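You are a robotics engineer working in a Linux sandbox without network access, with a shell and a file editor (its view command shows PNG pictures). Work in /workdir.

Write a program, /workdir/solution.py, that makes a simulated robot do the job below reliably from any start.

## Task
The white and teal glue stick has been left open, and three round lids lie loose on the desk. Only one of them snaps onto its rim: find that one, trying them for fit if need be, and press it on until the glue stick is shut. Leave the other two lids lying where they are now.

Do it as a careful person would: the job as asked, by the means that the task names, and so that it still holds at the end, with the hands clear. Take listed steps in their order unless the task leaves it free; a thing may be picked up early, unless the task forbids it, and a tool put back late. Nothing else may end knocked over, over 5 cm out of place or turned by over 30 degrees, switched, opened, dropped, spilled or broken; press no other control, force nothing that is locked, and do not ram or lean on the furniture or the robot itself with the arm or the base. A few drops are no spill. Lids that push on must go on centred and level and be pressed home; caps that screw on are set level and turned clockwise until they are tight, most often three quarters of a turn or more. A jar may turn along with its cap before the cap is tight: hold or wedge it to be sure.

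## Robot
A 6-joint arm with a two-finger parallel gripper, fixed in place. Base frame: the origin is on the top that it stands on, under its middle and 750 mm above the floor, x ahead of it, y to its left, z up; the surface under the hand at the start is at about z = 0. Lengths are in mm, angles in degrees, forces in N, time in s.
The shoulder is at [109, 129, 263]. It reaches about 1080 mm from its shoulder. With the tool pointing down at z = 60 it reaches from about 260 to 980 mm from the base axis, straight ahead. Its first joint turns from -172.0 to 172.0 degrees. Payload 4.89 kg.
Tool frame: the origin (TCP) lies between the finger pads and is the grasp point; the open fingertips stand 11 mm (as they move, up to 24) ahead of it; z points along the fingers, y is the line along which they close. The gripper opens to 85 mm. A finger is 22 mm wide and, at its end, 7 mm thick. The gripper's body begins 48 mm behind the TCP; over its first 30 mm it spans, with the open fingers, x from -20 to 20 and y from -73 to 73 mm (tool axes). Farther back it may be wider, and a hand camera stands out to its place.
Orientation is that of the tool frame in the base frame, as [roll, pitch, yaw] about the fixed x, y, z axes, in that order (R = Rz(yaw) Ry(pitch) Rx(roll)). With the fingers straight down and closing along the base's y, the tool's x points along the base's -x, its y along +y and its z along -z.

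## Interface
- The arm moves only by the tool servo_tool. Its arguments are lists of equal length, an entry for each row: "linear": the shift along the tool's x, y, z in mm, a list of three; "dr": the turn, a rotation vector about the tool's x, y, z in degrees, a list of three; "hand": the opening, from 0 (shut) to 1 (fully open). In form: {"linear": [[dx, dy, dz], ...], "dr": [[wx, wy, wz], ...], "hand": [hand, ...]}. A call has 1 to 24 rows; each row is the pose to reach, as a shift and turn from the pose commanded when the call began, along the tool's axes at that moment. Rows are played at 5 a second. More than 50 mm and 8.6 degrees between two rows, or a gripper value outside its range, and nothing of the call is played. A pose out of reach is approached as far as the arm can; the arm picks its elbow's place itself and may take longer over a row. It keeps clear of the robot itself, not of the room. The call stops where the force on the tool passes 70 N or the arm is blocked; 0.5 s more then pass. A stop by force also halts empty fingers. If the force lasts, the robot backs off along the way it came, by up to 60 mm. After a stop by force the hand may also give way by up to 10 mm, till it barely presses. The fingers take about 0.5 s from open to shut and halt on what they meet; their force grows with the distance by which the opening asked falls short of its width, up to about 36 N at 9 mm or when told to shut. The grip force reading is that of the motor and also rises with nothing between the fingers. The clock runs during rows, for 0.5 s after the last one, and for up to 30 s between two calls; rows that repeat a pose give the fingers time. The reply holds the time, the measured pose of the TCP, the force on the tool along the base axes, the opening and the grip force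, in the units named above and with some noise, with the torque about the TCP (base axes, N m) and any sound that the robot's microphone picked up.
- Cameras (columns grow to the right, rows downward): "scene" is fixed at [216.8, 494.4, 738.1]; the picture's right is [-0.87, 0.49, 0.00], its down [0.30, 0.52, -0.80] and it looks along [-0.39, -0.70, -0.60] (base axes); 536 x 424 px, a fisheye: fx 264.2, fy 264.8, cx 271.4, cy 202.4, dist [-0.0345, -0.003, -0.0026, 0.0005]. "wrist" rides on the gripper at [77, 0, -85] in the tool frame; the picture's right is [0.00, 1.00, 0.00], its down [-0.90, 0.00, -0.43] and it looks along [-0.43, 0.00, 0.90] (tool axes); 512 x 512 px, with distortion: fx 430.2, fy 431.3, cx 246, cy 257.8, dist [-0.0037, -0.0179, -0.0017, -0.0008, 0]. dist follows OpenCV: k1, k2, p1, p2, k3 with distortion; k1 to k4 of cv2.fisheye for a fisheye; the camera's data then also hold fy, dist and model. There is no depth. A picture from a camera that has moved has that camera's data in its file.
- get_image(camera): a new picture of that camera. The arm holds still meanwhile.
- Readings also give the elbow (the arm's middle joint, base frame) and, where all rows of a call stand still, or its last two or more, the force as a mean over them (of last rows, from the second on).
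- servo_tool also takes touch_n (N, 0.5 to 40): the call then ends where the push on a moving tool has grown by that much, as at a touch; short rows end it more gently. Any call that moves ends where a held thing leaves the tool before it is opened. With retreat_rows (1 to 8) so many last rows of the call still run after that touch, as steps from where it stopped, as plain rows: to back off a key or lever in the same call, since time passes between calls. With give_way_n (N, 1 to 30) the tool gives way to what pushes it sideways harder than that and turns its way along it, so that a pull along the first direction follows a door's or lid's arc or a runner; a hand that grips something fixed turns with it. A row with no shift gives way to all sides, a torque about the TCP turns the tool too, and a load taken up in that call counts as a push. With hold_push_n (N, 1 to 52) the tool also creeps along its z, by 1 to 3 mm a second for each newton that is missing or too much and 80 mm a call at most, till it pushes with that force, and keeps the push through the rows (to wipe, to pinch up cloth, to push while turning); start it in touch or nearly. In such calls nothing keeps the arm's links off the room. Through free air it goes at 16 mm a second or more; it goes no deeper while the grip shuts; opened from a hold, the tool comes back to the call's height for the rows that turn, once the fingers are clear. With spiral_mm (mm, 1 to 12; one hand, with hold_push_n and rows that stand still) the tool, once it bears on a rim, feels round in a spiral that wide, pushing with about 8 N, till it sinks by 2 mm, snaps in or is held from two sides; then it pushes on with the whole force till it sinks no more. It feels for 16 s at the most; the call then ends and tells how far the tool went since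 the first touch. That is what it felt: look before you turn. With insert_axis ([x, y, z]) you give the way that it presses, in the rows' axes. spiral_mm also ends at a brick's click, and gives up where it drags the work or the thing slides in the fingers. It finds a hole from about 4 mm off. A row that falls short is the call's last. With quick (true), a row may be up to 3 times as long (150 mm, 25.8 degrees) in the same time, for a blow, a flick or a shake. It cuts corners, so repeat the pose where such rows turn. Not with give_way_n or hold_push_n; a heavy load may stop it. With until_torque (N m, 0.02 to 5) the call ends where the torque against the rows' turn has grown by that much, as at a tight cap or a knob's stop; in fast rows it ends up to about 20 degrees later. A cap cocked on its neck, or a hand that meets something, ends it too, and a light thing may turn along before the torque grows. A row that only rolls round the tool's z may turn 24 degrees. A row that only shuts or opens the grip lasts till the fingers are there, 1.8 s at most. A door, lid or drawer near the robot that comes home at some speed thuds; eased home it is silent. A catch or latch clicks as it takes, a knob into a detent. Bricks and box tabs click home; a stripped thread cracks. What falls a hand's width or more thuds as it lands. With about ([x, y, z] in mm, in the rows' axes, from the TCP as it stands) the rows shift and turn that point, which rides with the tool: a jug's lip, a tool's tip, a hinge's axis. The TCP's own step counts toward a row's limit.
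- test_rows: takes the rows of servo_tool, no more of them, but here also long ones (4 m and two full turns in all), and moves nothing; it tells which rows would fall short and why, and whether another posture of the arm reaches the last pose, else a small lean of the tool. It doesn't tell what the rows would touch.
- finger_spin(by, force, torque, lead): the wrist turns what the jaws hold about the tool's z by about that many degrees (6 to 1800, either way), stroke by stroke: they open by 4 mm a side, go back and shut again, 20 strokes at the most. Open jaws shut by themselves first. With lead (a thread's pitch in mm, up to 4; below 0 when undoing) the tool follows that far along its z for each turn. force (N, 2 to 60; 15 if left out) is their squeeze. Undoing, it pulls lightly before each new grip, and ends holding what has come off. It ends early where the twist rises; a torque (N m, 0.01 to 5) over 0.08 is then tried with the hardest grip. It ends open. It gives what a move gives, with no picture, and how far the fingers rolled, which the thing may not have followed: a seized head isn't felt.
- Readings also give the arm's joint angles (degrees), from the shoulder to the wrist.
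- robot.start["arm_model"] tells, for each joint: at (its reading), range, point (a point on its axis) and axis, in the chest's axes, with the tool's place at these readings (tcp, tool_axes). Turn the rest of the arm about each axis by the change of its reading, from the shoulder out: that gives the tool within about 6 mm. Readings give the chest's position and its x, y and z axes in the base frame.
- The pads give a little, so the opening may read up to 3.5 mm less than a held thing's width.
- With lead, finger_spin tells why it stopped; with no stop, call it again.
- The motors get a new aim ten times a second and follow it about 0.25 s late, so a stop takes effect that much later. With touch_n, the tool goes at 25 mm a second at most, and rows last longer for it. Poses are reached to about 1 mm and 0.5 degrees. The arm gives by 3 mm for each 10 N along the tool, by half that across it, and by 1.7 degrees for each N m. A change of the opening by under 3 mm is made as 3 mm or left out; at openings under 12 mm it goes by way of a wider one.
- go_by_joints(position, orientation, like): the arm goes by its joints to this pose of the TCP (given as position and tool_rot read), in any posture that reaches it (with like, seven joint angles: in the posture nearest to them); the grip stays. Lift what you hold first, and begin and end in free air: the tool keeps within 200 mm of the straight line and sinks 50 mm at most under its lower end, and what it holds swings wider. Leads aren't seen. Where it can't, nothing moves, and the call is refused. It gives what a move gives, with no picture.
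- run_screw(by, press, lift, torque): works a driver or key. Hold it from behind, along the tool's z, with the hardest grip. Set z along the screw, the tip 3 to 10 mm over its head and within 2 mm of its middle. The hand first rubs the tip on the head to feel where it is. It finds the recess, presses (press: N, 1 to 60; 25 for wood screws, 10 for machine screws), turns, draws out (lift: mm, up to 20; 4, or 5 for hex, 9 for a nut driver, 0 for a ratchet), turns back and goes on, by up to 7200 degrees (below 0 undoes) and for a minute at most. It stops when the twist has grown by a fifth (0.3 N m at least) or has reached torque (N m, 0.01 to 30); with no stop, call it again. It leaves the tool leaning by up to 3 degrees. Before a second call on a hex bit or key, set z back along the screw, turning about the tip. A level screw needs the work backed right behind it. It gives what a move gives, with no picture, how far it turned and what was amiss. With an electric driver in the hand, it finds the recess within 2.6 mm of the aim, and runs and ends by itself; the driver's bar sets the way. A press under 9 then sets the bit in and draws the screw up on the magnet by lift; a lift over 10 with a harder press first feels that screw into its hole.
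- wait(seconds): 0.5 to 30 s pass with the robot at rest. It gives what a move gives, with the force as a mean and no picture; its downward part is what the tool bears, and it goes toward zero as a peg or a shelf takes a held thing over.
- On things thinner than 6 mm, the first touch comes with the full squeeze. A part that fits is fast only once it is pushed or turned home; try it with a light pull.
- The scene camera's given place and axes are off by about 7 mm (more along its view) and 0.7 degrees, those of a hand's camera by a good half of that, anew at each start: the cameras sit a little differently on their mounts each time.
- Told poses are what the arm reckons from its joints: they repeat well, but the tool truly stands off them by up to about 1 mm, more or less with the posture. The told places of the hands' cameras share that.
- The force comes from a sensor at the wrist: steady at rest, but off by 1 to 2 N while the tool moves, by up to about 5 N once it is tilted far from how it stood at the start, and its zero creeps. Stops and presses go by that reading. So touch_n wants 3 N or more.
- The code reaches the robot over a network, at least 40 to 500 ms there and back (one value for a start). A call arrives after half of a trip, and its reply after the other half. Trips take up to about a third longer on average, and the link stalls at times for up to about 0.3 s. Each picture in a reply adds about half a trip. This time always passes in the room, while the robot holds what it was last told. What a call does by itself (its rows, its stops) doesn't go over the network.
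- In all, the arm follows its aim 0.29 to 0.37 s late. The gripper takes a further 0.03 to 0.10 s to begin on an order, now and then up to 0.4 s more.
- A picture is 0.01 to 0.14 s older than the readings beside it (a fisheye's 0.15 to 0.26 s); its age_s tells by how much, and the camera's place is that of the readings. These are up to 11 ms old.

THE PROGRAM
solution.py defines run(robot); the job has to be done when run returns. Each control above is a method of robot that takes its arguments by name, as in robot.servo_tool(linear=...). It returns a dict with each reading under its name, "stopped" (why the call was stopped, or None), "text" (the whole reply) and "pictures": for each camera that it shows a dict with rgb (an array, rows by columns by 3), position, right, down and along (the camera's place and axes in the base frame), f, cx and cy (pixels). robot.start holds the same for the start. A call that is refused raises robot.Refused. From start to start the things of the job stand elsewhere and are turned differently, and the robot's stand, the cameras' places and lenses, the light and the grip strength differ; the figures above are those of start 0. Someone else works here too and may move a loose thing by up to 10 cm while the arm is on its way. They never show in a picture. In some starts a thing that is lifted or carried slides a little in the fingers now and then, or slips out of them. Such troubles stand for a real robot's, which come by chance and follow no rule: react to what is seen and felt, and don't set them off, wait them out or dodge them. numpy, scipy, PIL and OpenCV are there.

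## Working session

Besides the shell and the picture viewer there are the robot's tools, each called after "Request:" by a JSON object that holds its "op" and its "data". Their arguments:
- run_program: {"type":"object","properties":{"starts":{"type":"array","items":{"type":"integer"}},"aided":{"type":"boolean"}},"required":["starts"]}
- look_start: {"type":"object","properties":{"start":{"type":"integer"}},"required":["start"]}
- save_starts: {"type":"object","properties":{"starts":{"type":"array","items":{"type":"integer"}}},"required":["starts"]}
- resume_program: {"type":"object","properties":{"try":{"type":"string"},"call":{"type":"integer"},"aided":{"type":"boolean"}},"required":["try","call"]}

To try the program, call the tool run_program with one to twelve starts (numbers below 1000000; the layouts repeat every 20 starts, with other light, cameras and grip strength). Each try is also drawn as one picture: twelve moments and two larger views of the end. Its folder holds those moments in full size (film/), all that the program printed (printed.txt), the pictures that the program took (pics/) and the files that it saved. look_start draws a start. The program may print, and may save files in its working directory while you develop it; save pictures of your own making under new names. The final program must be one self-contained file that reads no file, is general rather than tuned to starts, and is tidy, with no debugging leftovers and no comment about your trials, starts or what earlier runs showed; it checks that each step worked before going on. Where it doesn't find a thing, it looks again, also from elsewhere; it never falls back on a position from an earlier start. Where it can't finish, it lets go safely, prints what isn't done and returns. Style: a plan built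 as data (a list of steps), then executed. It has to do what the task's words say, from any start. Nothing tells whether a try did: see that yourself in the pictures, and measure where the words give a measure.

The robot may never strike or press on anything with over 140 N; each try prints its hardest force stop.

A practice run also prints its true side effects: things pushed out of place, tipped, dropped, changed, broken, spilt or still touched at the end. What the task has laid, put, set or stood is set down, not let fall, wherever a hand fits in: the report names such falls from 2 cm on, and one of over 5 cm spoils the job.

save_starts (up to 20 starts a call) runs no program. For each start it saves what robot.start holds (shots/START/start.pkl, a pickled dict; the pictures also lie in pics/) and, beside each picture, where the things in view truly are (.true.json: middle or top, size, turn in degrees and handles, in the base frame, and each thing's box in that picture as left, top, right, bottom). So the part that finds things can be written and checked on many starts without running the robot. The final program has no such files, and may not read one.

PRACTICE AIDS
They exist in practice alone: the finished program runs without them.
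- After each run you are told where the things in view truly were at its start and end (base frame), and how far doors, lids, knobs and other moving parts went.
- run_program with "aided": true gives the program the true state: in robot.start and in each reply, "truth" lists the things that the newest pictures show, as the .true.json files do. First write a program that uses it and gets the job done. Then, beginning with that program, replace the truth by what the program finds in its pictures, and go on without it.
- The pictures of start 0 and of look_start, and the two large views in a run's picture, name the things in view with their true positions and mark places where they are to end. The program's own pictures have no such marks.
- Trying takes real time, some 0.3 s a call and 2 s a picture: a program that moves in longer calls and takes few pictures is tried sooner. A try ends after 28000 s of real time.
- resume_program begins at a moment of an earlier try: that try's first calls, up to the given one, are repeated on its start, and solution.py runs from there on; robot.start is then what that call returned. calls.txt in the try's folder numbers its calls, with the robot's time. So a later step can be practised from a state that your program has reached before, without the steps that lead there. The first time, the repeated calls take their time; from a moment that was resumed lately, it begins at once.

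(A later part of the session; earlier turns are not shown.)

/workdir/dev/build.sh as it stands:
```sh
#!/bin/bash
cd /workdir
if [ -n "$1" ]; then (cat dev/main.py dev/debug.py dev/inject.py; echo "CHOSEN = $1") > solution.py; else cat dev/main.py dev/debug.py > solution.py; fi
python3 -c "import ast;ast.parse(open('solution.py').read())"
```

Request:
{"op": "run_program", "data": {"starts": [1,19,16,5], "aided": true}}

```text
start 1: the program ran to its end; ended at 106 s after 51 calls; force stops 0; side effects: none; picture: runs/029_start1/film.png
truly, at the start (base frame, mm): glue stick middle [552.0, -469.0, 41.0], turned 135.0 degrees; glue stick cap middle [226.0, -240.0, 18.0], turned 135.0 degrees; lid middle [270.0, -313.0, 8.0], turned 135.0 degrees
truly, at the end (base frame, mm): glue stick middle [553.0, -468.0, 41.0], turned 135.0 degrees; glue stick cap middle [553.0, -468.0, 80.0], turned 147.0 degrees; lid middle [532.0, -546.0, 8.0], turned 135.0 degrees; white tape roll middle [371.0, -716.0, 7.0], turned 135.0 degrees; lid middle [270.0, -313.0, 8.0], turned 135.0 degrees; backing card middle [342.0, -722.0, 2.0], its own corners [[425.0, -739.0, 1.0], [345.0, -639.0, 1.0], [259.0, -703.0, 3.0], [339.0, -807.0, 4.0]], 100% lying open
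scene survey
survey 0 340 True None [0.2, -0.8, 0.0]
survey -45 340 True None [0.1, 0.6, 0.4]
survey 35 340 True None [-0.2, -1.1, 1.0]
survey -85 340 True None [0.6, 0.6, 0.4]
survey 0 620 True None [-0.4, -0.1, 1.4]
survey -40 620 True None [0.1, 0.5, 1.2]
survey 25 620 True None [0.3, -0.1, 0.9]
The glue stick is shut.

start 19: the program ran to its end; ended at 98 s after 48 calls; force stops 0; side effects: none; picture: runs/029_start19/film.png
truly, at the start (base frame, mm): glue stick middle [458.0, -429.0, 41.0], turned 82.0 degrees; lid middle [267.0, -309.0, 8.0], turned 135.0 degrees; glue stick cap middle [226.0, -240.0, 18.0], turned 135.0 degrees; self-adhesive button middle [109.0, -492.0, 4.0], turned 155.0 degrees; short piece of twine middle [103.0, -515.0, 3.0]; scrapbook page middle [24.0, -514.0, 2.0], turned 130.0 degrees; film strip paper middle [316.0, -660.0, 0.0], its own corners [[341.0, -646.0, 0.0], [310.0, -631.0, 0.0], [291.0, -673.0, 0.0], [321.0, -688.0, 0.0]], 100% lying open; black paper offcut middle [368.0, -673.0, 0.0], its own corners [[401.0, -649.0, 0.0], [348.0, -643.0, 0.0], [333.0, -692.0, 0.0], [390.0, -709.0, 0.0]], 100% lying open; lid middle [528.0, -542.0, 8.0], turned 135.0 degrees; backing card middle [342.0, -722.0, 2.0], its own corners [[425.0, -739.0, 1.0], [345.0, -639.0, 1.0], [259.0, -703.0, 3.0], [339.0, -807.0, 4.0]], 100% lying open; sheet of clear wrapping film middle [346.0, -723.0, 1.0], its own corners [[435.0, -743.0, 0.0], [351.0, -631.0, 0.0], [254.0, -701.0, 2.0], [344.0, -815.0, 3.0]], 100% lying open
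truly, at the end (base frame, mm): glue stick middle [457.0, -428.0, 41.0], turned 81.0 degrees; glue stick cap middle [457.0, -428.0, 80.0], turned 142.0 degrees; lid middle [528.0, -542.0, 8.0], turned 135.0 degrees
scene survey
survey 0 340 True None [-0.5, -0.1, 0.4]
survey -45 340 True None [0.1, 1.0, 0.9]
survey 35 340 True None [0.1, -0.6, 0.5]
survey -85 340 True None [0.2, 0.4, 0.3]
survey 0 620 True None [0.4, 0.1, 0.6]
survey -40 620 True None [-0.1, 0.1, 1.1]
survey 25 620 True None [-0.4, -0.3, 0.6]
The glue stick is shut.

start 16: the program ran to its end; ended at 118 s after 67 calls; force stops 0; side effects: none; picture: runs/029_start16/film.png
truly, at the start (base frame, mm): glue stick middle [746.0, 19.0, 41.0], turned -45.0 degrees; glue stick cap middle [570.0, 10.0, 18.0], turned 0.0 degrees; lid middle [505.0, 10.0, 8.0], turned 0.0 degrees; lid middle [855.0, 30.0, 8.0], turned 0.0 degrees
truly, at the end (base frame, mm): glue stick middle [746.0, 19.0, 41.0], turned -45.0 degrees; glue stick cap middle [746.0, 19.0, 80.0], turned -26.0 degrees; lid middle [855.0, 30.0, 8.0], turned 0.0 degrees; lid middle [505.0, 10.0, 8.0], turned 0.0 degrees; ticket booth sticker middle [631.0, 333.0, 6.0], turned 0.0 degrees; scrapbook page middle [520.0, 346.0, 2.0], turned -5.0 degrees; card middle [880.0, 410.0, 0.0], turned 4.0 degrees
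scene survey
survey 0 340 True None [-1.0, 0.5, 0.5]
survey -45 340 True None [0.3, 0.7, 0.9]
survey 35 340 True None [-0.6, -0.4, 0.5]
survey -85 340 True None [-0.3, 0.4, 0.4]
survey 0 620 True None [-1.2, 0.4, 1.1]
survey -40 620 True None [0.2, 0.9, -0.2]
survey 25 620 True None [-0.7, -0.3, 0.3]
Could not slip the cap over the neck: a move ended early (stopped in row 7: the held thing left the tool; the commanded pose is now the measured one).
The glue stick is shut.

start 5: the program ran to its end; ended at 86 s after 42 calls; force stops 0; side effects: none; picture: runs/029_start5/film.png
truly, at the start (base frame, mm): glue stick middle [376.0, 110.0, 41.0], turned -97.0 degrees; ticket booth sticker middle [581.0, 333.0, 6.0], turned 0.0 degrees; long piece of twine middle [530.0, 328.0, 5.0]; scrapbook page middle [470.0, 346.0, 2.0], turned -5.0 degrees; heart sticker middle [450.0, 303.0, 2.0], turned 0.0 degrees; short piece of twine middle [413.0, 291.0, 3.0]; lid middle [620.0, 60.0, 8.0], turned 0.0 degrees; glue stick cap middle [520.0, 10.0, 18.0], turned 0.0 degrees; self-adhesive button middle [785.0, 320.0, 3.0], turned 0.0 degrees; self-adhesive button middle [835.0, 325.0, 3.0], turned 25.0 degrees; card middle [830.0, 410.0, 0.0], turned 4.0 degrees; self-adhesive button middle [885.0, 315.0, 3.0], turned 50.0 degrees; fairground print paper scrap middle [550.0, 578.0, 0.0], its own corners [[493.0, 548.0, 0.0], [612.0, 563.0, 0.0], [607.0, 608.0, 0.0], [488.0, 593.0, 0.0]], 100% lying open; word print paper scrap middle [605.0, 590.0, 1.0], its own corners [[567.0, 591.0, 1.0], [631.0, 562.0, 0.0], [643.0, 589.0, 0.0], [579.0, 618.0, 1.0]], 100% lying open
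truly, at the end (base frame, mm): glue stick middle [376.0, 110.0, 41.0], turned -97.0 degrees; glue stick cap middle [376.0, 110.0, 80.0], turned 18.0 degrees; lid middle [270.0, 40.0, 8.0], turned 0.0 degrees; self-adhesive button middle [425.0, 271.0, 4.0], turned 20.0 degrees; short piece of twine middle [413.0, 291.0, 3.0]; heart sticker middle [450.0, 303.0, 2.0], turned 0.0 degrees; lid middle [620.0, 60.0, 8.0], turned 0.0 degrees; film strip paper middle [160.0, 243.0, 0.0], its own corners [[152.0, 216.0, 0.0], [184.0, 227.0, 0.0], [169.0, 270.0, 0.0], [136.0, 260.0, 0.0]], 100% lying open; long piece of twine middle [530.0, 328.0, 5.0]; scrapbook page middle [470.0, 346.0, 2.0], turned -5.0 degrees; brown tape roll middle [214.0, 337.0, 3.0], turned 0.0 degrees; ticket booth sticker middle [581.0, 333.0, 6.0], turned 0.0 degrees; backing card middle [98.0, 269.0, 2.0], its own corners [[27.0, 222.0, 1.0], [154.0, 208.0, 1.0], [170.0, 314.0, 3.0], [39.0, 331.0, 4.0]], 100% lying open; thin tape roll middle [193.0, 417.0, 3.0], turned 0.0 degrees; scalloped paper offcut middle [191.0, 480.0, 3.0], its own corners [[147.0, 428.0, 9.0], [245.0, 507.0, 3.0], [236.0, 520.0, 0.0], [141.0, 466.0, 2.0]], 100% lying open
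truly, parts that move: right wall lamp head turns from -35 (shut) to 35 (open) degrees: 0 at the start, 0 to 0 on the way, 0 at the end
scene survey
survey 0 340 True None [-0.3, 0.0, -0.4]
survey -45 340 True None [-0.2, -0.1, -0.2]
survey 35 340 True None [-0.6, -0.2, 0.0]
survey -85 340 True None [-0.1, 0.0, 0.0]
survey 0 620 True None [-0.4, 0.0, -0.2]
survey -40 620 True None [-0.3, 0.0, -0.3]
survey 25 620 True None [-0.3, -0.2, -0.2]
The glue stick is shut.
```

```bash
cd /workdir && dev/build.sh "'random'"
```

```text
(no output)
```

Request:
{"op": "run_program", "data": {"starts": [0,2,4,6,8,9,10,12], "aided": true}}

```text
start 0: the program ran to its end; ended at 167 s after 99 calls; force stops 0; side effects: none; picture: runs/030_start0/film.png
truly, at the start (base frame, mm): glue stick middle [484.0, 51.0, 41.0], turned 126.0 degrees; glue stick cap middle [570.0, 10.0, 18.0], turned 0.0 degrees; lid middle [320.0, 78.0, 8.0], turned 0.0 degrees; lid middle [670.0, 98.0, 8.0], turned 0.0 degrees; self-adhesive button middle [475.0, 271.0, 4.0], turned 20.0 degrees; short piece of twine middle [463.0, 291.0, 3.0]
truly, at the end (base frame, mm): glue stick middle [484.0, 51.0, 41.0], turned 126.0 degrees; glue stick cap middle [484.0, 51.0, 80.0], turned 92.0 degrees; lid middle [320.0, 78.0, 8.0], turned 0.0 degrees; lid middle [670.0, 98.0, 8.0], turned 0.0 degrees; self-adhesive button middle [475.0, 271.0, 4.0], turned 20.0 degrees; short piece of twine middle [463.0, 291.0, 3.0]; heart sticker middle [500.0, 303.0, 2.0], turned 0.0 degrees; long piece of twine middle [580.0, 328.0, 5.0]; scrapbook page middle [520.0, 346.0, 2.0], turned -5.0 degrees; ticket booth sticker middle [631.0, 333.0, 6.0], turned 0.0 degrees; film strip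 paper middle [210.0, 243.0, 0.0], its own corners [[202.0, 216.0, 0.0], [234.0, 227.0, 0.0], [219.0, 270.0, 0.0], [186.0, 260.0, 0.0]], 100% lying open; paper camera middle [188.0, 243.0, 2.0], its own corners [[166.0, 225.0, 2.0], [192.0, 214.0, 2.0], [210.0, 261.0, 2.0], [185.0, 272.0, 3.0]], 100% lying open; brown tape roll middle [264.0, 337.0, 3.0], turned 0.0 degrees; black paper offcut middle [164.0, 216.0, 0.0], its own corners [[157.0, 175.0, 0.0], [199.0, 208.0, 0.0], [175.0, 254.0, 0.0], [123.0, 226.0, 0.0]], 100% lying open; round paper tag middle [171.0, 277.0, 3.0], its own corners [[152.0, 257.0, 2.0], [192.0, 257.0, 3.0], [190.0, 297.0, 4.0], [149.0, 297.0, 3.0]], 100% lying open; seat ticket middle [139.0, 242.0, 2.0], its own corners [[117.0, 230.0, 2.0], [164.0, 235.0, 2.0], [161.0, 252.0, 2.0], [114.0, 251.0, 2.0]], 100% lying open
scene random
Could not slip the cap over the neck: the cap has left the fingers.
The glue stick is shut.

start 2: the program ran to its end; ended at 223 s after 108 calls; force stops 0; side effects: none; picture: runs/030_start2/film.png
truly, at the start (base frame, mm): glue stick middle [458.0, 5.0, 41.0], turned 156.0 degrees; self-adhesive button middle [475.0, 271.0, 4.0], turned 20.0 degrees; short piece of twine middle [463.0, 291.0, 3.0]; heart sticker middle [500.0, 303.0, 2.0], turned 0.0 degrees; long piece of twine middle [580.0, 328.0, 5.0]; scrapbook page middle [520.0, 346.0, 2.0], turned -5.0 degrees; ticket booth sticker middle [631.0, 333.0, 6.0], turned 0.0 degrees; glue stick cap middle [570.0, 10.0, 18.0], turned 0.0 degrees; brown tape roll middle [264.0, 337.0, 3.0], turned 0.0 degrees; film strip paper middle [210.0, 243.0, 0.0], its own corners [[202.0, 216.0, 0.0], [234.0, 227.0, 0.0], [219.0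, 270.0, 0.0], [186.0, 260.0, 0.0]], 100% lying open; paper camera middle [188.0, 243.0, 2.0], its own corners [[166.0, 225.0, 2.0], [192.0, 214.0, 2.0], [210.0, 261.0, 2.0], [185.0, 272.0, 3.0]], 100% lying open; thin tape roll middle [243.0, 417.0, 3.0], turned 0.0 degrees; lid middle [670.0, -72.0, 8.0], turned 0.0 degrees; round paper tag middle [171.0, 277.0, 3.0], its own corners [[152.0, 257.0, 2.0], [192.0, 257.0, 3.0], [190.0, 297.0, 4.0], [149.0, 297.0, 3.0]], 100% lying open; checked paper scrap middle [470.0, 562.0, 0.0], its own corners [[425.0, 551.0, 0.0], [509.0, 538.0, 0.0], [515.0, 573.0, 0.0], [431.0, 586.0, 0.0]], 100% lying open; black paper offcut middle [164.0, 216.0, 0.0], its own corners [[157.0, 175.0, 0.0], [199.0, 208.0, 0.0], [175.0, 254.0, 0.0], [123.0, 226.0, 0.0]], 100% lying open
truly, at the end (base frame, mm): glue stick middle [457.0, 5.0, 41.0], turned 157.0 degrees; glue stick cap middle [457.0, 5.0, 80.0], turned 152.0 degrees; lid middle [320.0, -92.0, 8.0], turned 0.0 degrees; lid middle [670.0, -72.0, 8.0], turned 0.0 degrees; self-adhesive button middle [475.0, 271.0, 4.0], turned 20.0 degrees; film strip paper middle [210.0, 243.0, 0.0], its own corners [[202.0, 216.0, 0.0], [234.0, 227.0, 0.0], [219.0, 270.0, 0.0], [186.0, 260.0, 0.0]], 100% lying open; scrapbook page middle [520.0, 346.0, 2.0], turned -5.0 degrees; paper camera middle [188.0, 243.0, 2.0], its own corners [[166.0, 225.0, 2.0], [192.0, 214.0, 2.0], [210.0, 261.0, 2.0], [185.0, 272.0, 3.0]], 100% lying open; black paper offcut middle [164.0, 216.0, 0.0], its own corners [[157.0, 175.0, 0.0], [199.0, 208.0, 0.0], [175.0, 254.0, 0.0], [123.0, 226.0, 0.0]], 100% lying open; brown tape roll middle [264.0, 337.0, 3.0], turned 0.0 degrees; round paper tag middle [171.0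, 277.0, 3.0], its own corners [[152.0, 257.0, 2.0], [192.0, 257.0, 3.0], [190.0, 297.0, 4.0], [149.0, 297.0, 3.0]], 100% lying open; seat ticket middle [139.0, 242.0, 2.0], its own corners [[117.0, 230.0, 2.0], [164.0, 235.0, 2.0], [161.0, 252.0, 2.0], [114.0, 251.0, 2.0]], 100% lying open; white tape roll middle [132.0, 244.0, 7.0], turned 0.0 degrees; paper ticket middle [131.0, 245.0, 2.0], its own corners [[123.0, 226.0, 2.0], [153.0, 245.0, 2.0], [140.0, 264.0, 3.0], [110.0, 244.0, 2.0]], 100% lying open; starry paper card middle [124.0, 238.0, 1.0], its own corners [[89.0, 217.0, 1.0], [164.0, 212.0, 1.0], [159.0, 260.0, 2.0], [84.0, 262.0, 2.0]], 100% lying open; backing card middle [148.0, 269.0, 2.0], its own corners [[77.0, 222.0, 1.0], [204.0, 208.0, 1.0], [220.0, 314.0, 3.0], [89.0, 331.0, 4.0]], 100% lying open
scene random
Could not slip the cap over the neck: the cap has left the fingers.
The glue stick is shut.

start 4: the program ran to its end; ended at 203 s after 105 calls; force stops 0; side effects: none; picture: runs/030_start4/film.png
truly, at the start (base frame, mm): 
truly, at the end (base frame, mm): glue stick middle [543.0, 51.0, 41.0], turned -166.0 degrees; glue stick cap middle [543.0, 51.0, 80.0], turned 75.0 degrees; lid middle [721.0, 30.0, 8.0], turned 0.0 degrees; self-adhesive button middle [475.0, 271.0, 4.0], turned 20.0 degrees; short piece of twine middle [463.0, 291.0, 3.0]; heart sticker middle [500.0, 303.0, 2.0], turned 0.0 degrees; long piece of twine middle [580.0, 328.0, 5.0]; scrapbook page middle [520.0, 346.0, 2.0], turned -5.0 degrees; ticket booth sticker middle [631.0, 333.0, 6.0], turned 0.0 degrees; film strip paper middle [210.0, 243.0, 0.0], its own corners [[202.0, 216.0, 0.0], [234.0, 227.0, 0.0], [219.0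, 270.0, 0.0], [186.0, 260.0, 0.0]], 100% lying open; self-adhesive button middle [835.0, 320.0, 3.0], turned 0.0 degrees; brown tape roll middle [264.0, 337.0, 3.0], turned 0.0 degrees; paper camera middle [188.0, 243.0, 2.0], its own corners [[166.0, 225.0, 2.0], [192.0, 214.0, 2.0], [210.0, 261.0, 2.0], [185.0, 272.0, 3.0]], 100% lying open; black paper offcut middle [164.0, 216.0, 0.0], its own corners [[157.0, 175.0, 0.0], [199.0, 208.0, 0.0], [175.0, 254.0, 0.0], [123.0, 226.0, 0.0]], 100% lying open
scene random
Could not slip the cap over the neck: the cap has left the fingers.
The glue stick is shut.

start 6: the program ran to its end; ended at 177 s after 104 calls; force stops 0; side effects: none; picture: runs/030_start6/film.png
truly, at the start (base frame, mm): glue stick middle [586.0, 63.0, 41.0], turned 2.0 degrees; self-adhesive button middle [475.0, 271.0, 4.0], turned 20.0 degrees; short piece of twine middle [463.0, 291.0, 3.0]; heart sticker middle [500.0, 303.0, 2.0], turned 0.0 degrees; brown tape roll middle [264.0, 337.0, 3.0], turned 0.0 degrees; film strip paper middle [210.0, 243.0, 0.0], its own corners [[202.0, 216.0, 0.0], [234.0, 227.0, 0.0], [219.0, 270.0, 0.0], [186.0, 260.0, 0.0]], 100% lying open; paper camera middle [188.0, 243.0, 2.0], its own corners [[166.0, 225.0, 2.0], [192.0, 214.0, 2.0], [210.0, 261.0, 2.0], [185.0, 272.0, 3.0]], 100% lying open; paper film frame middle [194.0, 282.0, 3.0], its own corners [[188.0, 267.0, 2.0], [206.0, 271.0, 2.0], [199.0, 296.0, 3.0], [181.0, 292.0, 3.0]], 100% lying open; paper clock face middle [184.0, 245.0, 1.0], its own corners [[170.0, 231.0, 1.0], [199.0, 231.0, 1.0], [198.0, 260.0, 2.0], [169.0, 260.0, 2.0]], 100% lying open; round paper tag middle [171.0, 277.0, 3.0], its own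 corners [[152.0, 257.0, 2.0], [192.0, 257.0, 3.0], [190.0, 297.0, 4.0], [149.0, 297.0, 3.0]], 100% lying open; scrapbook page middle [520.0, 346.0, 2.0], turned -5.0 degrees; long piece of twine middle [580.0, 328.0, 5.0]; black paper offcut middle [164.0, 216.0, 0.0], its own corners [[157.0, 175.0, 0.0], [199.0, 208.0, 0.0], [175.0, 254.0, 0.0], [123.0, 226.0, 0.0]], 100% lying open; lid middle [514.0, 10.0, 8.0], turned 0.0 degrees; small paper flag middle [157.0, 224.0, 2.0], its own corners [[159.0, 220.0, 2.0], [161.0, 220.0, 2.0], [164.0, 228.0, 2.0], [143.0, 227.0, 2.0]], 100% lying open; paper label middle [142.0, 219.0, 2.0], its own corners [[128.0, 219.0, 2.0], [155.0, 214.0, 2.0], [157.0, 219.0, 2.0], [129.0, 224.0, 2.0]], 100% lying open
truly, at the end (base frame, mm): glue stick middle [587.0, 63.0, 41.0], turned 2.0 degrees; glue stick cap middle [587.0, 63.0, 80.0], turned 51.0 degrees; lid middle [514.0, 10.0, 8.0], turned 0.0 degrees; self-adhesive button middle [475.0, 271.0, 4.0], turned 20.0 degrees; heart sticker middle [500.0, 303.0, 2.0], turned 0.0 degrees; ticket booth sticker middle [631.0, 333.0, 6.0], turned 0.0 degrees; scrapbook page middle [520.0, 346.0, 2.0], turned -5.0 degrees; lid middle [864.0, 30.0, 8.0], turned 0.0 degrees; star sticker middle [450.0, 453.0, 3.0], turned 0.0 degrees
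scene random
Could not slip the cap over the neck: the cap has left the fingers.
The glue stick is shut.

start 8: the program ran to its end; ended at 196 s after 101 calls; force stops 0; side effects: none; picture: runs/030_start8/film.png
truly, at the start (base frame, mm): glue stick middle [567.0, -70.0, 41.0], turned 43.0 degrees; glue stick cap middle [570.0, 10.0, 18.0], turned 0.0 degrees; lid middle [670.0, -6.0, 8.0], turned 0.0 degrees; lid middle [320.0, -26.0, 8.0], turned 0.0 degrees; self-adhesive button middle [475.0, 271.0, 4.0], turned 20.0 degrees
truly, at the end (base frame, mm): glue stick middle [567.0, -71.0, 41.0], turned 43.0 degrees; glue stick cap middle [567.0, -71.0, 80.0], turned -155.0 degrees; lid middle [670.0, -6.0, 8.0], turned 0.0 degrees; lid middle [320.0, -26.0, 8.0], turned 0.0 degrees; self-adhesive button middle [475.0, 271.0, 4.0], turned 20.0 degrees; short piece of twine middle [463.0, 291.0, 3.0]; heart sticker middle [500.0, 303.0, 2.0], turned 0.0 degrees; long piece of twine middle [580.0, 328.0, 5.0]; scrapbook page middle [520.0, 346.0, 2.0], turned -5.0 degrees; ticket booth sticker middle [631.0, 333.0, 6.0], turned 0.0 degrees
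scene random
Could not slip the cap over the neck: the cap has left the fingers.
The glue stick is shut.

start 9: the program ran to its end; ended at 321 s after 177 calls; force stops 0; side effects: none; picture: runs/030_start9/film.png
truly, at the start (base frame, mm): glue stick middle [355.0, -53.0, 41.0], turned 45.0 degrees; lid middle [270.0, -52.0, 8.0], turned 0.0 degrees; glue stick cap middle [520.0, 10.0, 18.0], turned 0.0 degrees
truly, at the end (base frame, mm): glue stick middle [356.0, -53.0, 41.0], turned 45.0 degrees; glue stick cap middle [356.0, -53.0, 80.0], turned 117.0 degrees; lid middle [270.0, -52.0, 8.0], turned 0.0 degrees; lid middle [620.0, -32.0, 8.0], turned 0.0 degrees; brown tape roll middle [214.0, 337.0, 3.0], turned 0.0 degrees
scene random
Could not slip the cap over the neck: a move ended early (out of reach).
Could not slip the cap over the neck: a move ended early (stopped in row 5: the held thing left the tool; the commanded pose is now the measured one).
The glue stick is shut.

start 10: the program ran to its end; ended at 111 s after 63 calls; force stops 0; side effects: none; picture: runs/030_start10/film.png
truly, at the start (base frame, mm): glue stick middle [474.0, 51.0, 41.0], turned -45.0 degrees; glue stick cap middle [570.0, 10.0, 18.0], turned 0.0 degrees; lid middle [747.0, 30.0, 8.0], turned 0.0 degrees; lid middle [397.0, 10.0, 8.0], turned 0.0 degrees
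truly, at the end (base frame, mm): glue stick middle [474.0, 51.0, 41.0], turned -45.0 degrees; glue stick cap middle [474.0, 51.0, 80.0], turned 5.0 degrees; lid middle [397.0, 10.0, 8.0], turned 0.0 degrees; self-adhesive button middle [475.0, 271.0, 4.0], turned 20.0 degrees; lid middle [747.0, 30.0, 8.0], turned 0.0 degrees; long piece of twine middle [580.0, 328.0, 5.0]; scrapbook page middle [520.0, 346.0, 2.0], turned -5.0 degrees; ticket booth sticker middle [631.0, 333.0, 6.0], turned 0.0 degrees; film strip paper middle [210.0, 243.0, 0.0], its own corners [[202.0, 216.0, 0.0], [234.0, 227.0, 0.0], [219.0, 270.0, 0.0], [186.0, 260.0, 0.0]], 100% lying open; paper camera middle [188.0, 243.0, 2.0], its own corners [[166.0, 225.0, 2.0], [192.0, 214.0, 2.0], [210.0, 261.0, 2.0], [185.0, 272.0, 3.0]], 100% lying open; black paper offcut middle [164.0, 216.0, 0.0], its own corners [[157.0, 175.0, 0.0], [199.0, 208.0, 0.0], [175.0, 254.0, 0.0], [123.0, 226.0, 0.0]], 100% lying open; brown tape roll middle [264.0, 337.0, 3.0], turned 0.0 degrees; round paper tag middle [171.0, 277.0, 3.0], its own corners [[152.0, 257.0, 2.0], [192.0, 257.0, 3.0], [190.0, 297.0, 4.0], [149.0, 297.0, 3.0]], 100% lying open; white tape roll middle [132.0, 244.0, 7.0], turned 0.0 degrees; backing card middle [148.0, 269.0, 2.0], its own corners [[77.0, 222.0, 1.0], [204.0, 208.0, 1.0], [220.0, 314.0, 3.0], [89.0, 331.0, 4.0]], 100% lying open; paper ticket middle [131.0, 245.0, 2.0], its own corners [[123.0, 226.0, 2.0], [153.0, 245.0, 2.0], [140.0, 264.0, 3.0], [110.0, 244.0, 2.0]], 100% lying open
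scene random
Could not slip the cap over the neck: the cap has left the fingers.
The glue stick is shut.

start 12: the program ran to its end; ended at 158 s after 93 calls; force stops 0; side effects: none; picture: runs/030_start12/film.png
truly, at the start (base frame, mm): glue stick middle [371.0, 111.0, 41.0], turned -168.0 degrees
truly, at the end (base frame, mm): glue stick middle [372.0, 111.0, 41.0], turned -168.0 degrees; glue stick cap middle [372.0, 111.0, 80.0], turned -8.0 degrees; lid middle [511.0, 30.0, 8.0], turned 0.0 degrees; self-adhesive button middle [475.0, 271.0, 4.0], turned 20.0 degrees; short piece of twine middle [463.0, 291.0, 3.0]; film strip paper middle [210.0, 243.0, 0.0], its own corners [[202.0, 216.0, 0.0], [234.0, 227.0, 0.0], [219.0, 270.0, 0.0], [186.0, 260.0, 0.0]], 100% lying open; paper camera middle [188.0, 243.0, 2.0], its own corners [[166.0, 225.0, 2.0], [192.0, 214.0, 2.0], [210.0, 261.0, 2.0], [185.0, 272.0, 3.0]], 100% lying open; lid middle [161.0, 10.0, 8.0], turned 0.0 degrees; heart sticker middle [500.0, 303.0, 2.0], turned 0.0 degrees; black paper offcut middle [164.0, 216.0, 0.0], its own corners [[157.0, 175.0, 0.0], [199.0, 208.0, 0.0], [175.0, 254.0, 0.0], [123.0, 226.0, 0.0]], 100% lying open; brown tape roll middle [264.0, 337.0, 3.0], turned 0.0 degrees; round paper tag middle [171.0, 277.0, 3.0], its own corners [[152.0, 257.0, 2.0], [192.0, 257.0, 3.0], [190.0, 297.0, 4.0], [149.0, 297.0, 3.0]], 100% lying open; seat ticket middle [139.0, 242.0, 2.0], its own corners [[117.0, 230.0, 2.0], [164.0, 235.0, 2.0], [161.0, 252.0, 2.0], [114.0, 251.0, 2.0]], 100% lying open; white tape roll middle [132.0, 244.0, 7.0], turned 0.0 degrees; backing card middle [148.0, 269.0, 2.0], its own corners [[77.0, 222.0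, 1.0], [204.0, 208.0, 1.0], [220.0, 314.0, 3.0], [89.0, 331.0, 4.0]], 100% lying open; paper ticket middle [131.0, 245.0, 2.0], its own corners [[123.0, 226.0, 2.0], [153.0, 245.0, 2.0], [140.0, 264.0, 3.0], [110.0, 244.0, 2.0]], 100% lying open
scene random
Could not take the cap: the lift ended early (stopped in row 6: the held thing left the tool; the commanded pose is now the measured one).
Could not slip the cap over the neck: the cap has left the fingers.
The glue stick is shut.
```

```bash
cd /workdir && grep -n -v "picture" runs/030_start9/log.txt | cut -c1-190 | head -120
```

```text
1:SCENE random
2:== free the hand
3:== find the glue stick and its cap
5:  sightings open [352.95 -54.12   9.22] [0. 0. 1.] q0.31
6:  sightings cap [517.5    8.24   3.4 ] [0. 0. 1.] q0.55
7:== measure the glue stick
9:  sightings open [353.21 -54.91   3.24] [0. 0. 1.] q0.55 | [353.21 -54.91   3.24] [0. 0. 1.] q0.55
11:  sightings open [352.99 -53.75   1.61] [0. 0. 1.] q0.31 | [352.99 -53.75   1.61] [0. 0. 1.] q0.31
13:  sightings open [353.66 -55.01   1.23] [0. 0. 1.] q0.59 | [353.66 -55.01   1.23] [0. 0. 1.] q0.59
15:  sightings open [354.86 -55.6    1.52] [0. 0. 1.] q0.57 | [354.86 -55.6    1.52] [0. 0. 1.] q0.57
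16:  calibrate (array([ 1.31,  0.46,  0.77,  0.13, -0.01,  0.02,  0.41]), array([354.34, -53.9 ,   0.  ]), np.True_)
17:== measure the cap
19:  sightings open 
20:  sightings cap [519.92   8.95  -0.11] [0. 0. 1.] q0.55 | [519.93   8.94  -0.14] [0. 0. 1.] q0.55
22:  sightings open 
23:  sightings cap [519.53   8.23  -0.4 ] [0. 0. 1.] q0.50 | [519.54   8.25  -0.41] [0. 0. 1.] q0.49
24:  fit [519.69   8.45  -0.99] [0.01 0.01 1.  ] q0.44
25:  fit [519.69   8.45  -0.99] [0.01 0.01 1.  ] q0.44
26:  shade_of_foot 0.99
27:== take the cap
28:  choose 0 of 23 poses 1 room 51.0 at [519.88   8.55  26.75] z-axis [ 0.  0. -1.]
30:  between fingers 0.86
31:  gripped 24.5 29.2
33:  fit_between_pads q0.59
34:  see_held_cap [-0.75 -1.41 26.08] [-0.  0. -1.]
35:== slip the cap over the neck
36:INJECT before hover
37:[25] t=42.1 heard=thud pos=[431.1, -50.4, 144.6] F=[0.1, -0.7, 0.9] w=33.5 stopped=None
38:setback: Setback('a move ended early (out of reach)')
39:== free the hand
40:== find the glue stick and its cap
42:  sightings cap [497.35 -52.54   6.65] [-1.    0.02  0.  ] q0.74 | [461.93 -51.71   7.19] [ 1.   -0.02  0.  ] q0.72
43:== measure the cap
45:  sightings open 
46:  sightings cap [460.81 -52.18   9.94] [ 1.   -0.03  0.  ] q0.68 | [496.23 -53.44   9.46] [-1.    0.03  0.  ] q0.68
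48:  sightings open [353.74 -53.82  -0.02] [0. 0. 1.] q0.63 | [353.74 -53.82  -0.02] [0. 0. 1.] q0.63
49:  sightings cap [460.82 -51.14   9.83] [ 1.   -0.03  0.  ] q0.67 | [460.83 -51.14   9.8 ] [ 1.   -0.03  0.  ] q0.66
50:  fit [460.5  -51.67  10.9 ] [ 1.   -0.03  0.  ] q0.63
51:  fit [460.5  -51.67  10.9 ] [ 1.   -0.03  0.  ] q0.63
52:  fit [495.84 -52.71  10.97] [-1.    0.03 -0.01] q0.59
53:  shade_of_foot 0.25
54:== stand the cap up
55:  choose none
56:  choose 0 of 12 poses 1 room 26.1 at [478.24 -52.18  24.45] z-axis [ 0.  0. -1.]
58:  between fingers 0.83
59:  gripped 24.5 30.0
61:  choose 0 of 58 poses 4 room 36.0 at [478.25 -52.22  26.02] z-axis [-0.  0. -1.]
62:[50] t=87.7 heard=None pos=[478.2, -52.6, 24.0] F=[0.7, -0.3, 1.5] w=24.5 stopped=stopped in row 9: the force on the tool changed by as much as was asked; the commanded pose now lies on t
64:  sightings open 
65:  sightings cap [474.62 -36.06   9.87] [ 0.24 -0.97  0.  ] q0.75 | [483.1  -70.5    9.43] [-0.24  0.97  0.  ] q0.71
67:  sightings open [353.63 -54.09   0.02] [0. 0. 1.] q0.62 | [353.63 -54.09   0.02] [0. 0. 1.] q0.62
68:  sightings cap [474.96 -34.38   8.46] [ 0.24 -0.97  0.  ] q0.50 | [485.12 -66.1    3.74] [-0.25  0.97  0.  ] q0.41
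69:  fit [474.27 -35.44  11.33] [ 0.24 -0.97 -0.01] q0.43
70:  fit [482.72 -69.76  11.15] [-0.24  0.97 -0.01] q0.50
71:  fit [482.72 -69.76  11.15] [-0.24  0.97 -0.01] q0.50
72:  shade_of_foot 0.37
73:  choose 0 of 2 poses 3 room 33.9 at [481.05 -62.96  26.29] z-axis [-0.14  0.56 -0.82]
75:  between fingers 0.75
76:  gripped 24.8 29.6
77:[68] t=120.9 heard=None pos=[474.5, -36.9, 28.9] F=[0.0, -0.6, 2.2] w=24.8 stopped=stopped in row 7: the force on the tool changed by as much as was asked; the commanded pose now lies on 
79:  sightings open 
80:  sightings cap [477.59 -50.95   0.9 ] [0.   0.01 1.  ] q0.55 | [477.84 -51.04   0.22] [0. 0. 1.] q0.54
82:  sightings open [353.81 -54.21   0.18] [0. 0. 1.] q0.63 | [353.81 -54.21   0.18] [0. 0. 1.] q0.63
83:  sightings cap [477.86 -51.81  -0.76] [0. 0. 1.] q0.51 | [478.1  -51.66  -1.64] [0.   0.01 1.  ] q0.51
84:  fit [477.72 -51.64  -1.03] [ 0.01 -0.    1.  ] q0.49
85:  fit [477.71 -51.63  -1.03] [ 0.01 -0.    1.  ] q0.50
86:  shade_of_foot 0.99
87:== take the cap
88:  choose 0 of 23 poses 1 room 27.0 at [477.95 -51.64  26.72] z-axis [ 0.  0. -1.]
90:  between fingers 0.87
91:  gripped 24.8 29.9
93:  fit_between_pads q0.60
94:  see_held_cap [-0.19 -1.42 24.17] [-0. -0. -1.]
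95:== slip the cap over the neck
96:[87] t=156.1 heard=None pos=[380.2, -53.2, 134.7] F=[0.9, 0.3, 0.0] w=0.0 stopped=stopped in row 5: the held thing left the tool; the commanded pose is now the measured one
97:setback: Setback('a move ended early (stopped in row 5: the held thing left the tool; the commanded pose is now the measured one)')
98:== free the hand
99:== find the glue stick and its cap
101:  sightings cap [399.81 -26.95 -16.4 ] [0. 0. 1.] q0.27
102:== measure the cap
104:  sightings open [354.58 -53.8    0.3 ] [0. 0. 1.] q0.30 | [354.58 -53.8    0.3 ] [0. 0. 1.] q0.30
105:  sightings cap [396.38 -27.45   0.93] [0. 0. 1.] q0.52 | [396.54 -27.67   0.41] [0. 0. 1.] q0.47
107:  sightings open [354.44 -54.28  -0.26] [0. 0. 1.] q0.57 | [354.44 -54.28  -0.26] [0. 0. 1.] q0.57
108:  sightings cap [396.17 -28.44  -0.23] [0. 0. 1.] q0.39 | [396.18 -28.44  -0.24] [0. 0. 1.] q0.39
109:  fit [396.46 -28.19  -0.71] [0. 0. 1.] q0.35
110:  fit [396.46 -28.19  -0.71] [0. 0. 1.] q0.35
111:  shade_of_foot 0.11
112:== stand the cap up
113:  choose none
114:  choose 6 of 36 poses 1 room 12.9 at [396.55 -28.18  30.54] z-axis [ 0.  0. -1.]
116:  between fingers 0.68
117:  gripped 24.8 29.4
119:  choose 0 of 20 poses 4 room 43.0 at [456.69  31.51  31.04] z-axis [-0.  0. -1.]
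120:[108] t=195.0 heard=None pos=[457.3, 31.7, 30.3] F=[0.3, 0.4, 1.0] w=24.8 stopped=stopped in row 7: the force on the tool changed by as much as was asked; the commanded pose now lies on 
122:  sightings open 
123:  sightings cap [456.95  30.86  34.42] [-0.  0. -1.] q0.55 | [456.86  30.94  -0.06] [0. 0. 1.] q0.53
125:  sightings open [353.31 -54.59  -2.37] [0. 0. 1.] q0.56 | [353.31 -54.59  -2.38] [0. 0. 1.] q0.56
126:  sightings cap [456.89  30.19  35.23] [-0.01  0.   -1.  ] q0.54 | [457.02  30.48   0.11] [0. 0. 1.] q0.51
127:  fit [457.22  30.72  34.09] [-0.01  0.   -1.  ] q0.52
128:  fit [456.84  30.74  -0.44] [ 0.01 -0.    1.  ] q0.51
129:  fit [453.87  21.65  -2.46] [0.43 0.88 0.21] q0.01
130:  shade_of_foot 0.10
131:  choose 0 of 8 poses 3 room 19.3 at [454.13  20.39  31.7 ] z-axis [ 0.15  0.55 -0.82]
133:  between fingers 0.79
134:  gripped 24.5 29.6
135:[126] t=228.1 heard=None pos=[461.7, 46.9, 24.9] F=[0.2, -0.1, 1.2] w=24.5 stopped=stopped in row 8: the force on the tool changed by as much as was asked; the commanded pose now lies on
137:  sightings open 
138:  sightings cap [464.8   48.17  10.41] [-0.27 -0.96 -0.  ] q0.68 | [455.59  13.94   9.9 ] [0.27 0.96 0.  ] q0.65
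140:  sightings open [353.32 -54.74  -1.37] [0. 0. 1.] q0.56 | [353.31 -54.74  -1.39] [0. 0. 1.] q0.56
141:  sightings cap [464.26  49.12  10.45] [-0.26 -0.96 -0.  ] q0.69 | [454.93  15.05  10.71] [0.26 0.96 0.  ] q0.66
142:  fit [464.2   48.68  11.41] [-0.26 -0.96  0.01] q0.63
143:  fit [454.83  14.67  11.88] [ 0.26  0.96 -0.01] q0.60
144:  fit [454.83  14.67  11.88] [ 0.26  0.96 -0.01] q0.60
145:  shade_of_foot 0.74
146:  choose 0 of 2 poses 3 room 21.9 at [456.66  21.19  26.88] z-axis [ 0.15  0.55 -0.82]
148:  between fingers 0.75
149:  gripped 24.8 29.5
150:[144] t=264.2 heard=None pos=[463.6, 48.0, 29.8] F=[0.1, -0.4, 1.5] w=24.8 stopped=stopped in row 8: the force on the tool changed by as much as was asked; the commanded pose now lies on
152:  sightings open 
153:  sightings cap [459.65  33.86  -0.08] [0. 0. 1.] q0.58 | [459.53  33.82   0.  ] [0. 0. 1.] q0.57
```

```bash
cd /workdir && cp dev/main.py solution.py && cp dev/main.py dev/main_v5.py && python3 -m pyflakes solution.py 2>&1 | head; grep -n -i -E "open\(|pickle|truth|debug|trial|start [0-9]" solution.py; python3 -c "print([200000+1001*k for k in range(20)], [(200000+1001*k)%20 for k in range(20)])"
```

```text
python3.13: No module named pyflakes
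[200000, 201001, 202002, 203003, 204004, 205005, 206006, 207007, 208008, 209009, 210010, 211011, 212012, 213013, 214014, 215015, 216016, 217017, 218018, 219019] [0, 1, 2, 3, 4, 5, 6, 7, 8, 9, 10, 11, 12, 13, 14, 15, 16, 17, 18, 19]
```

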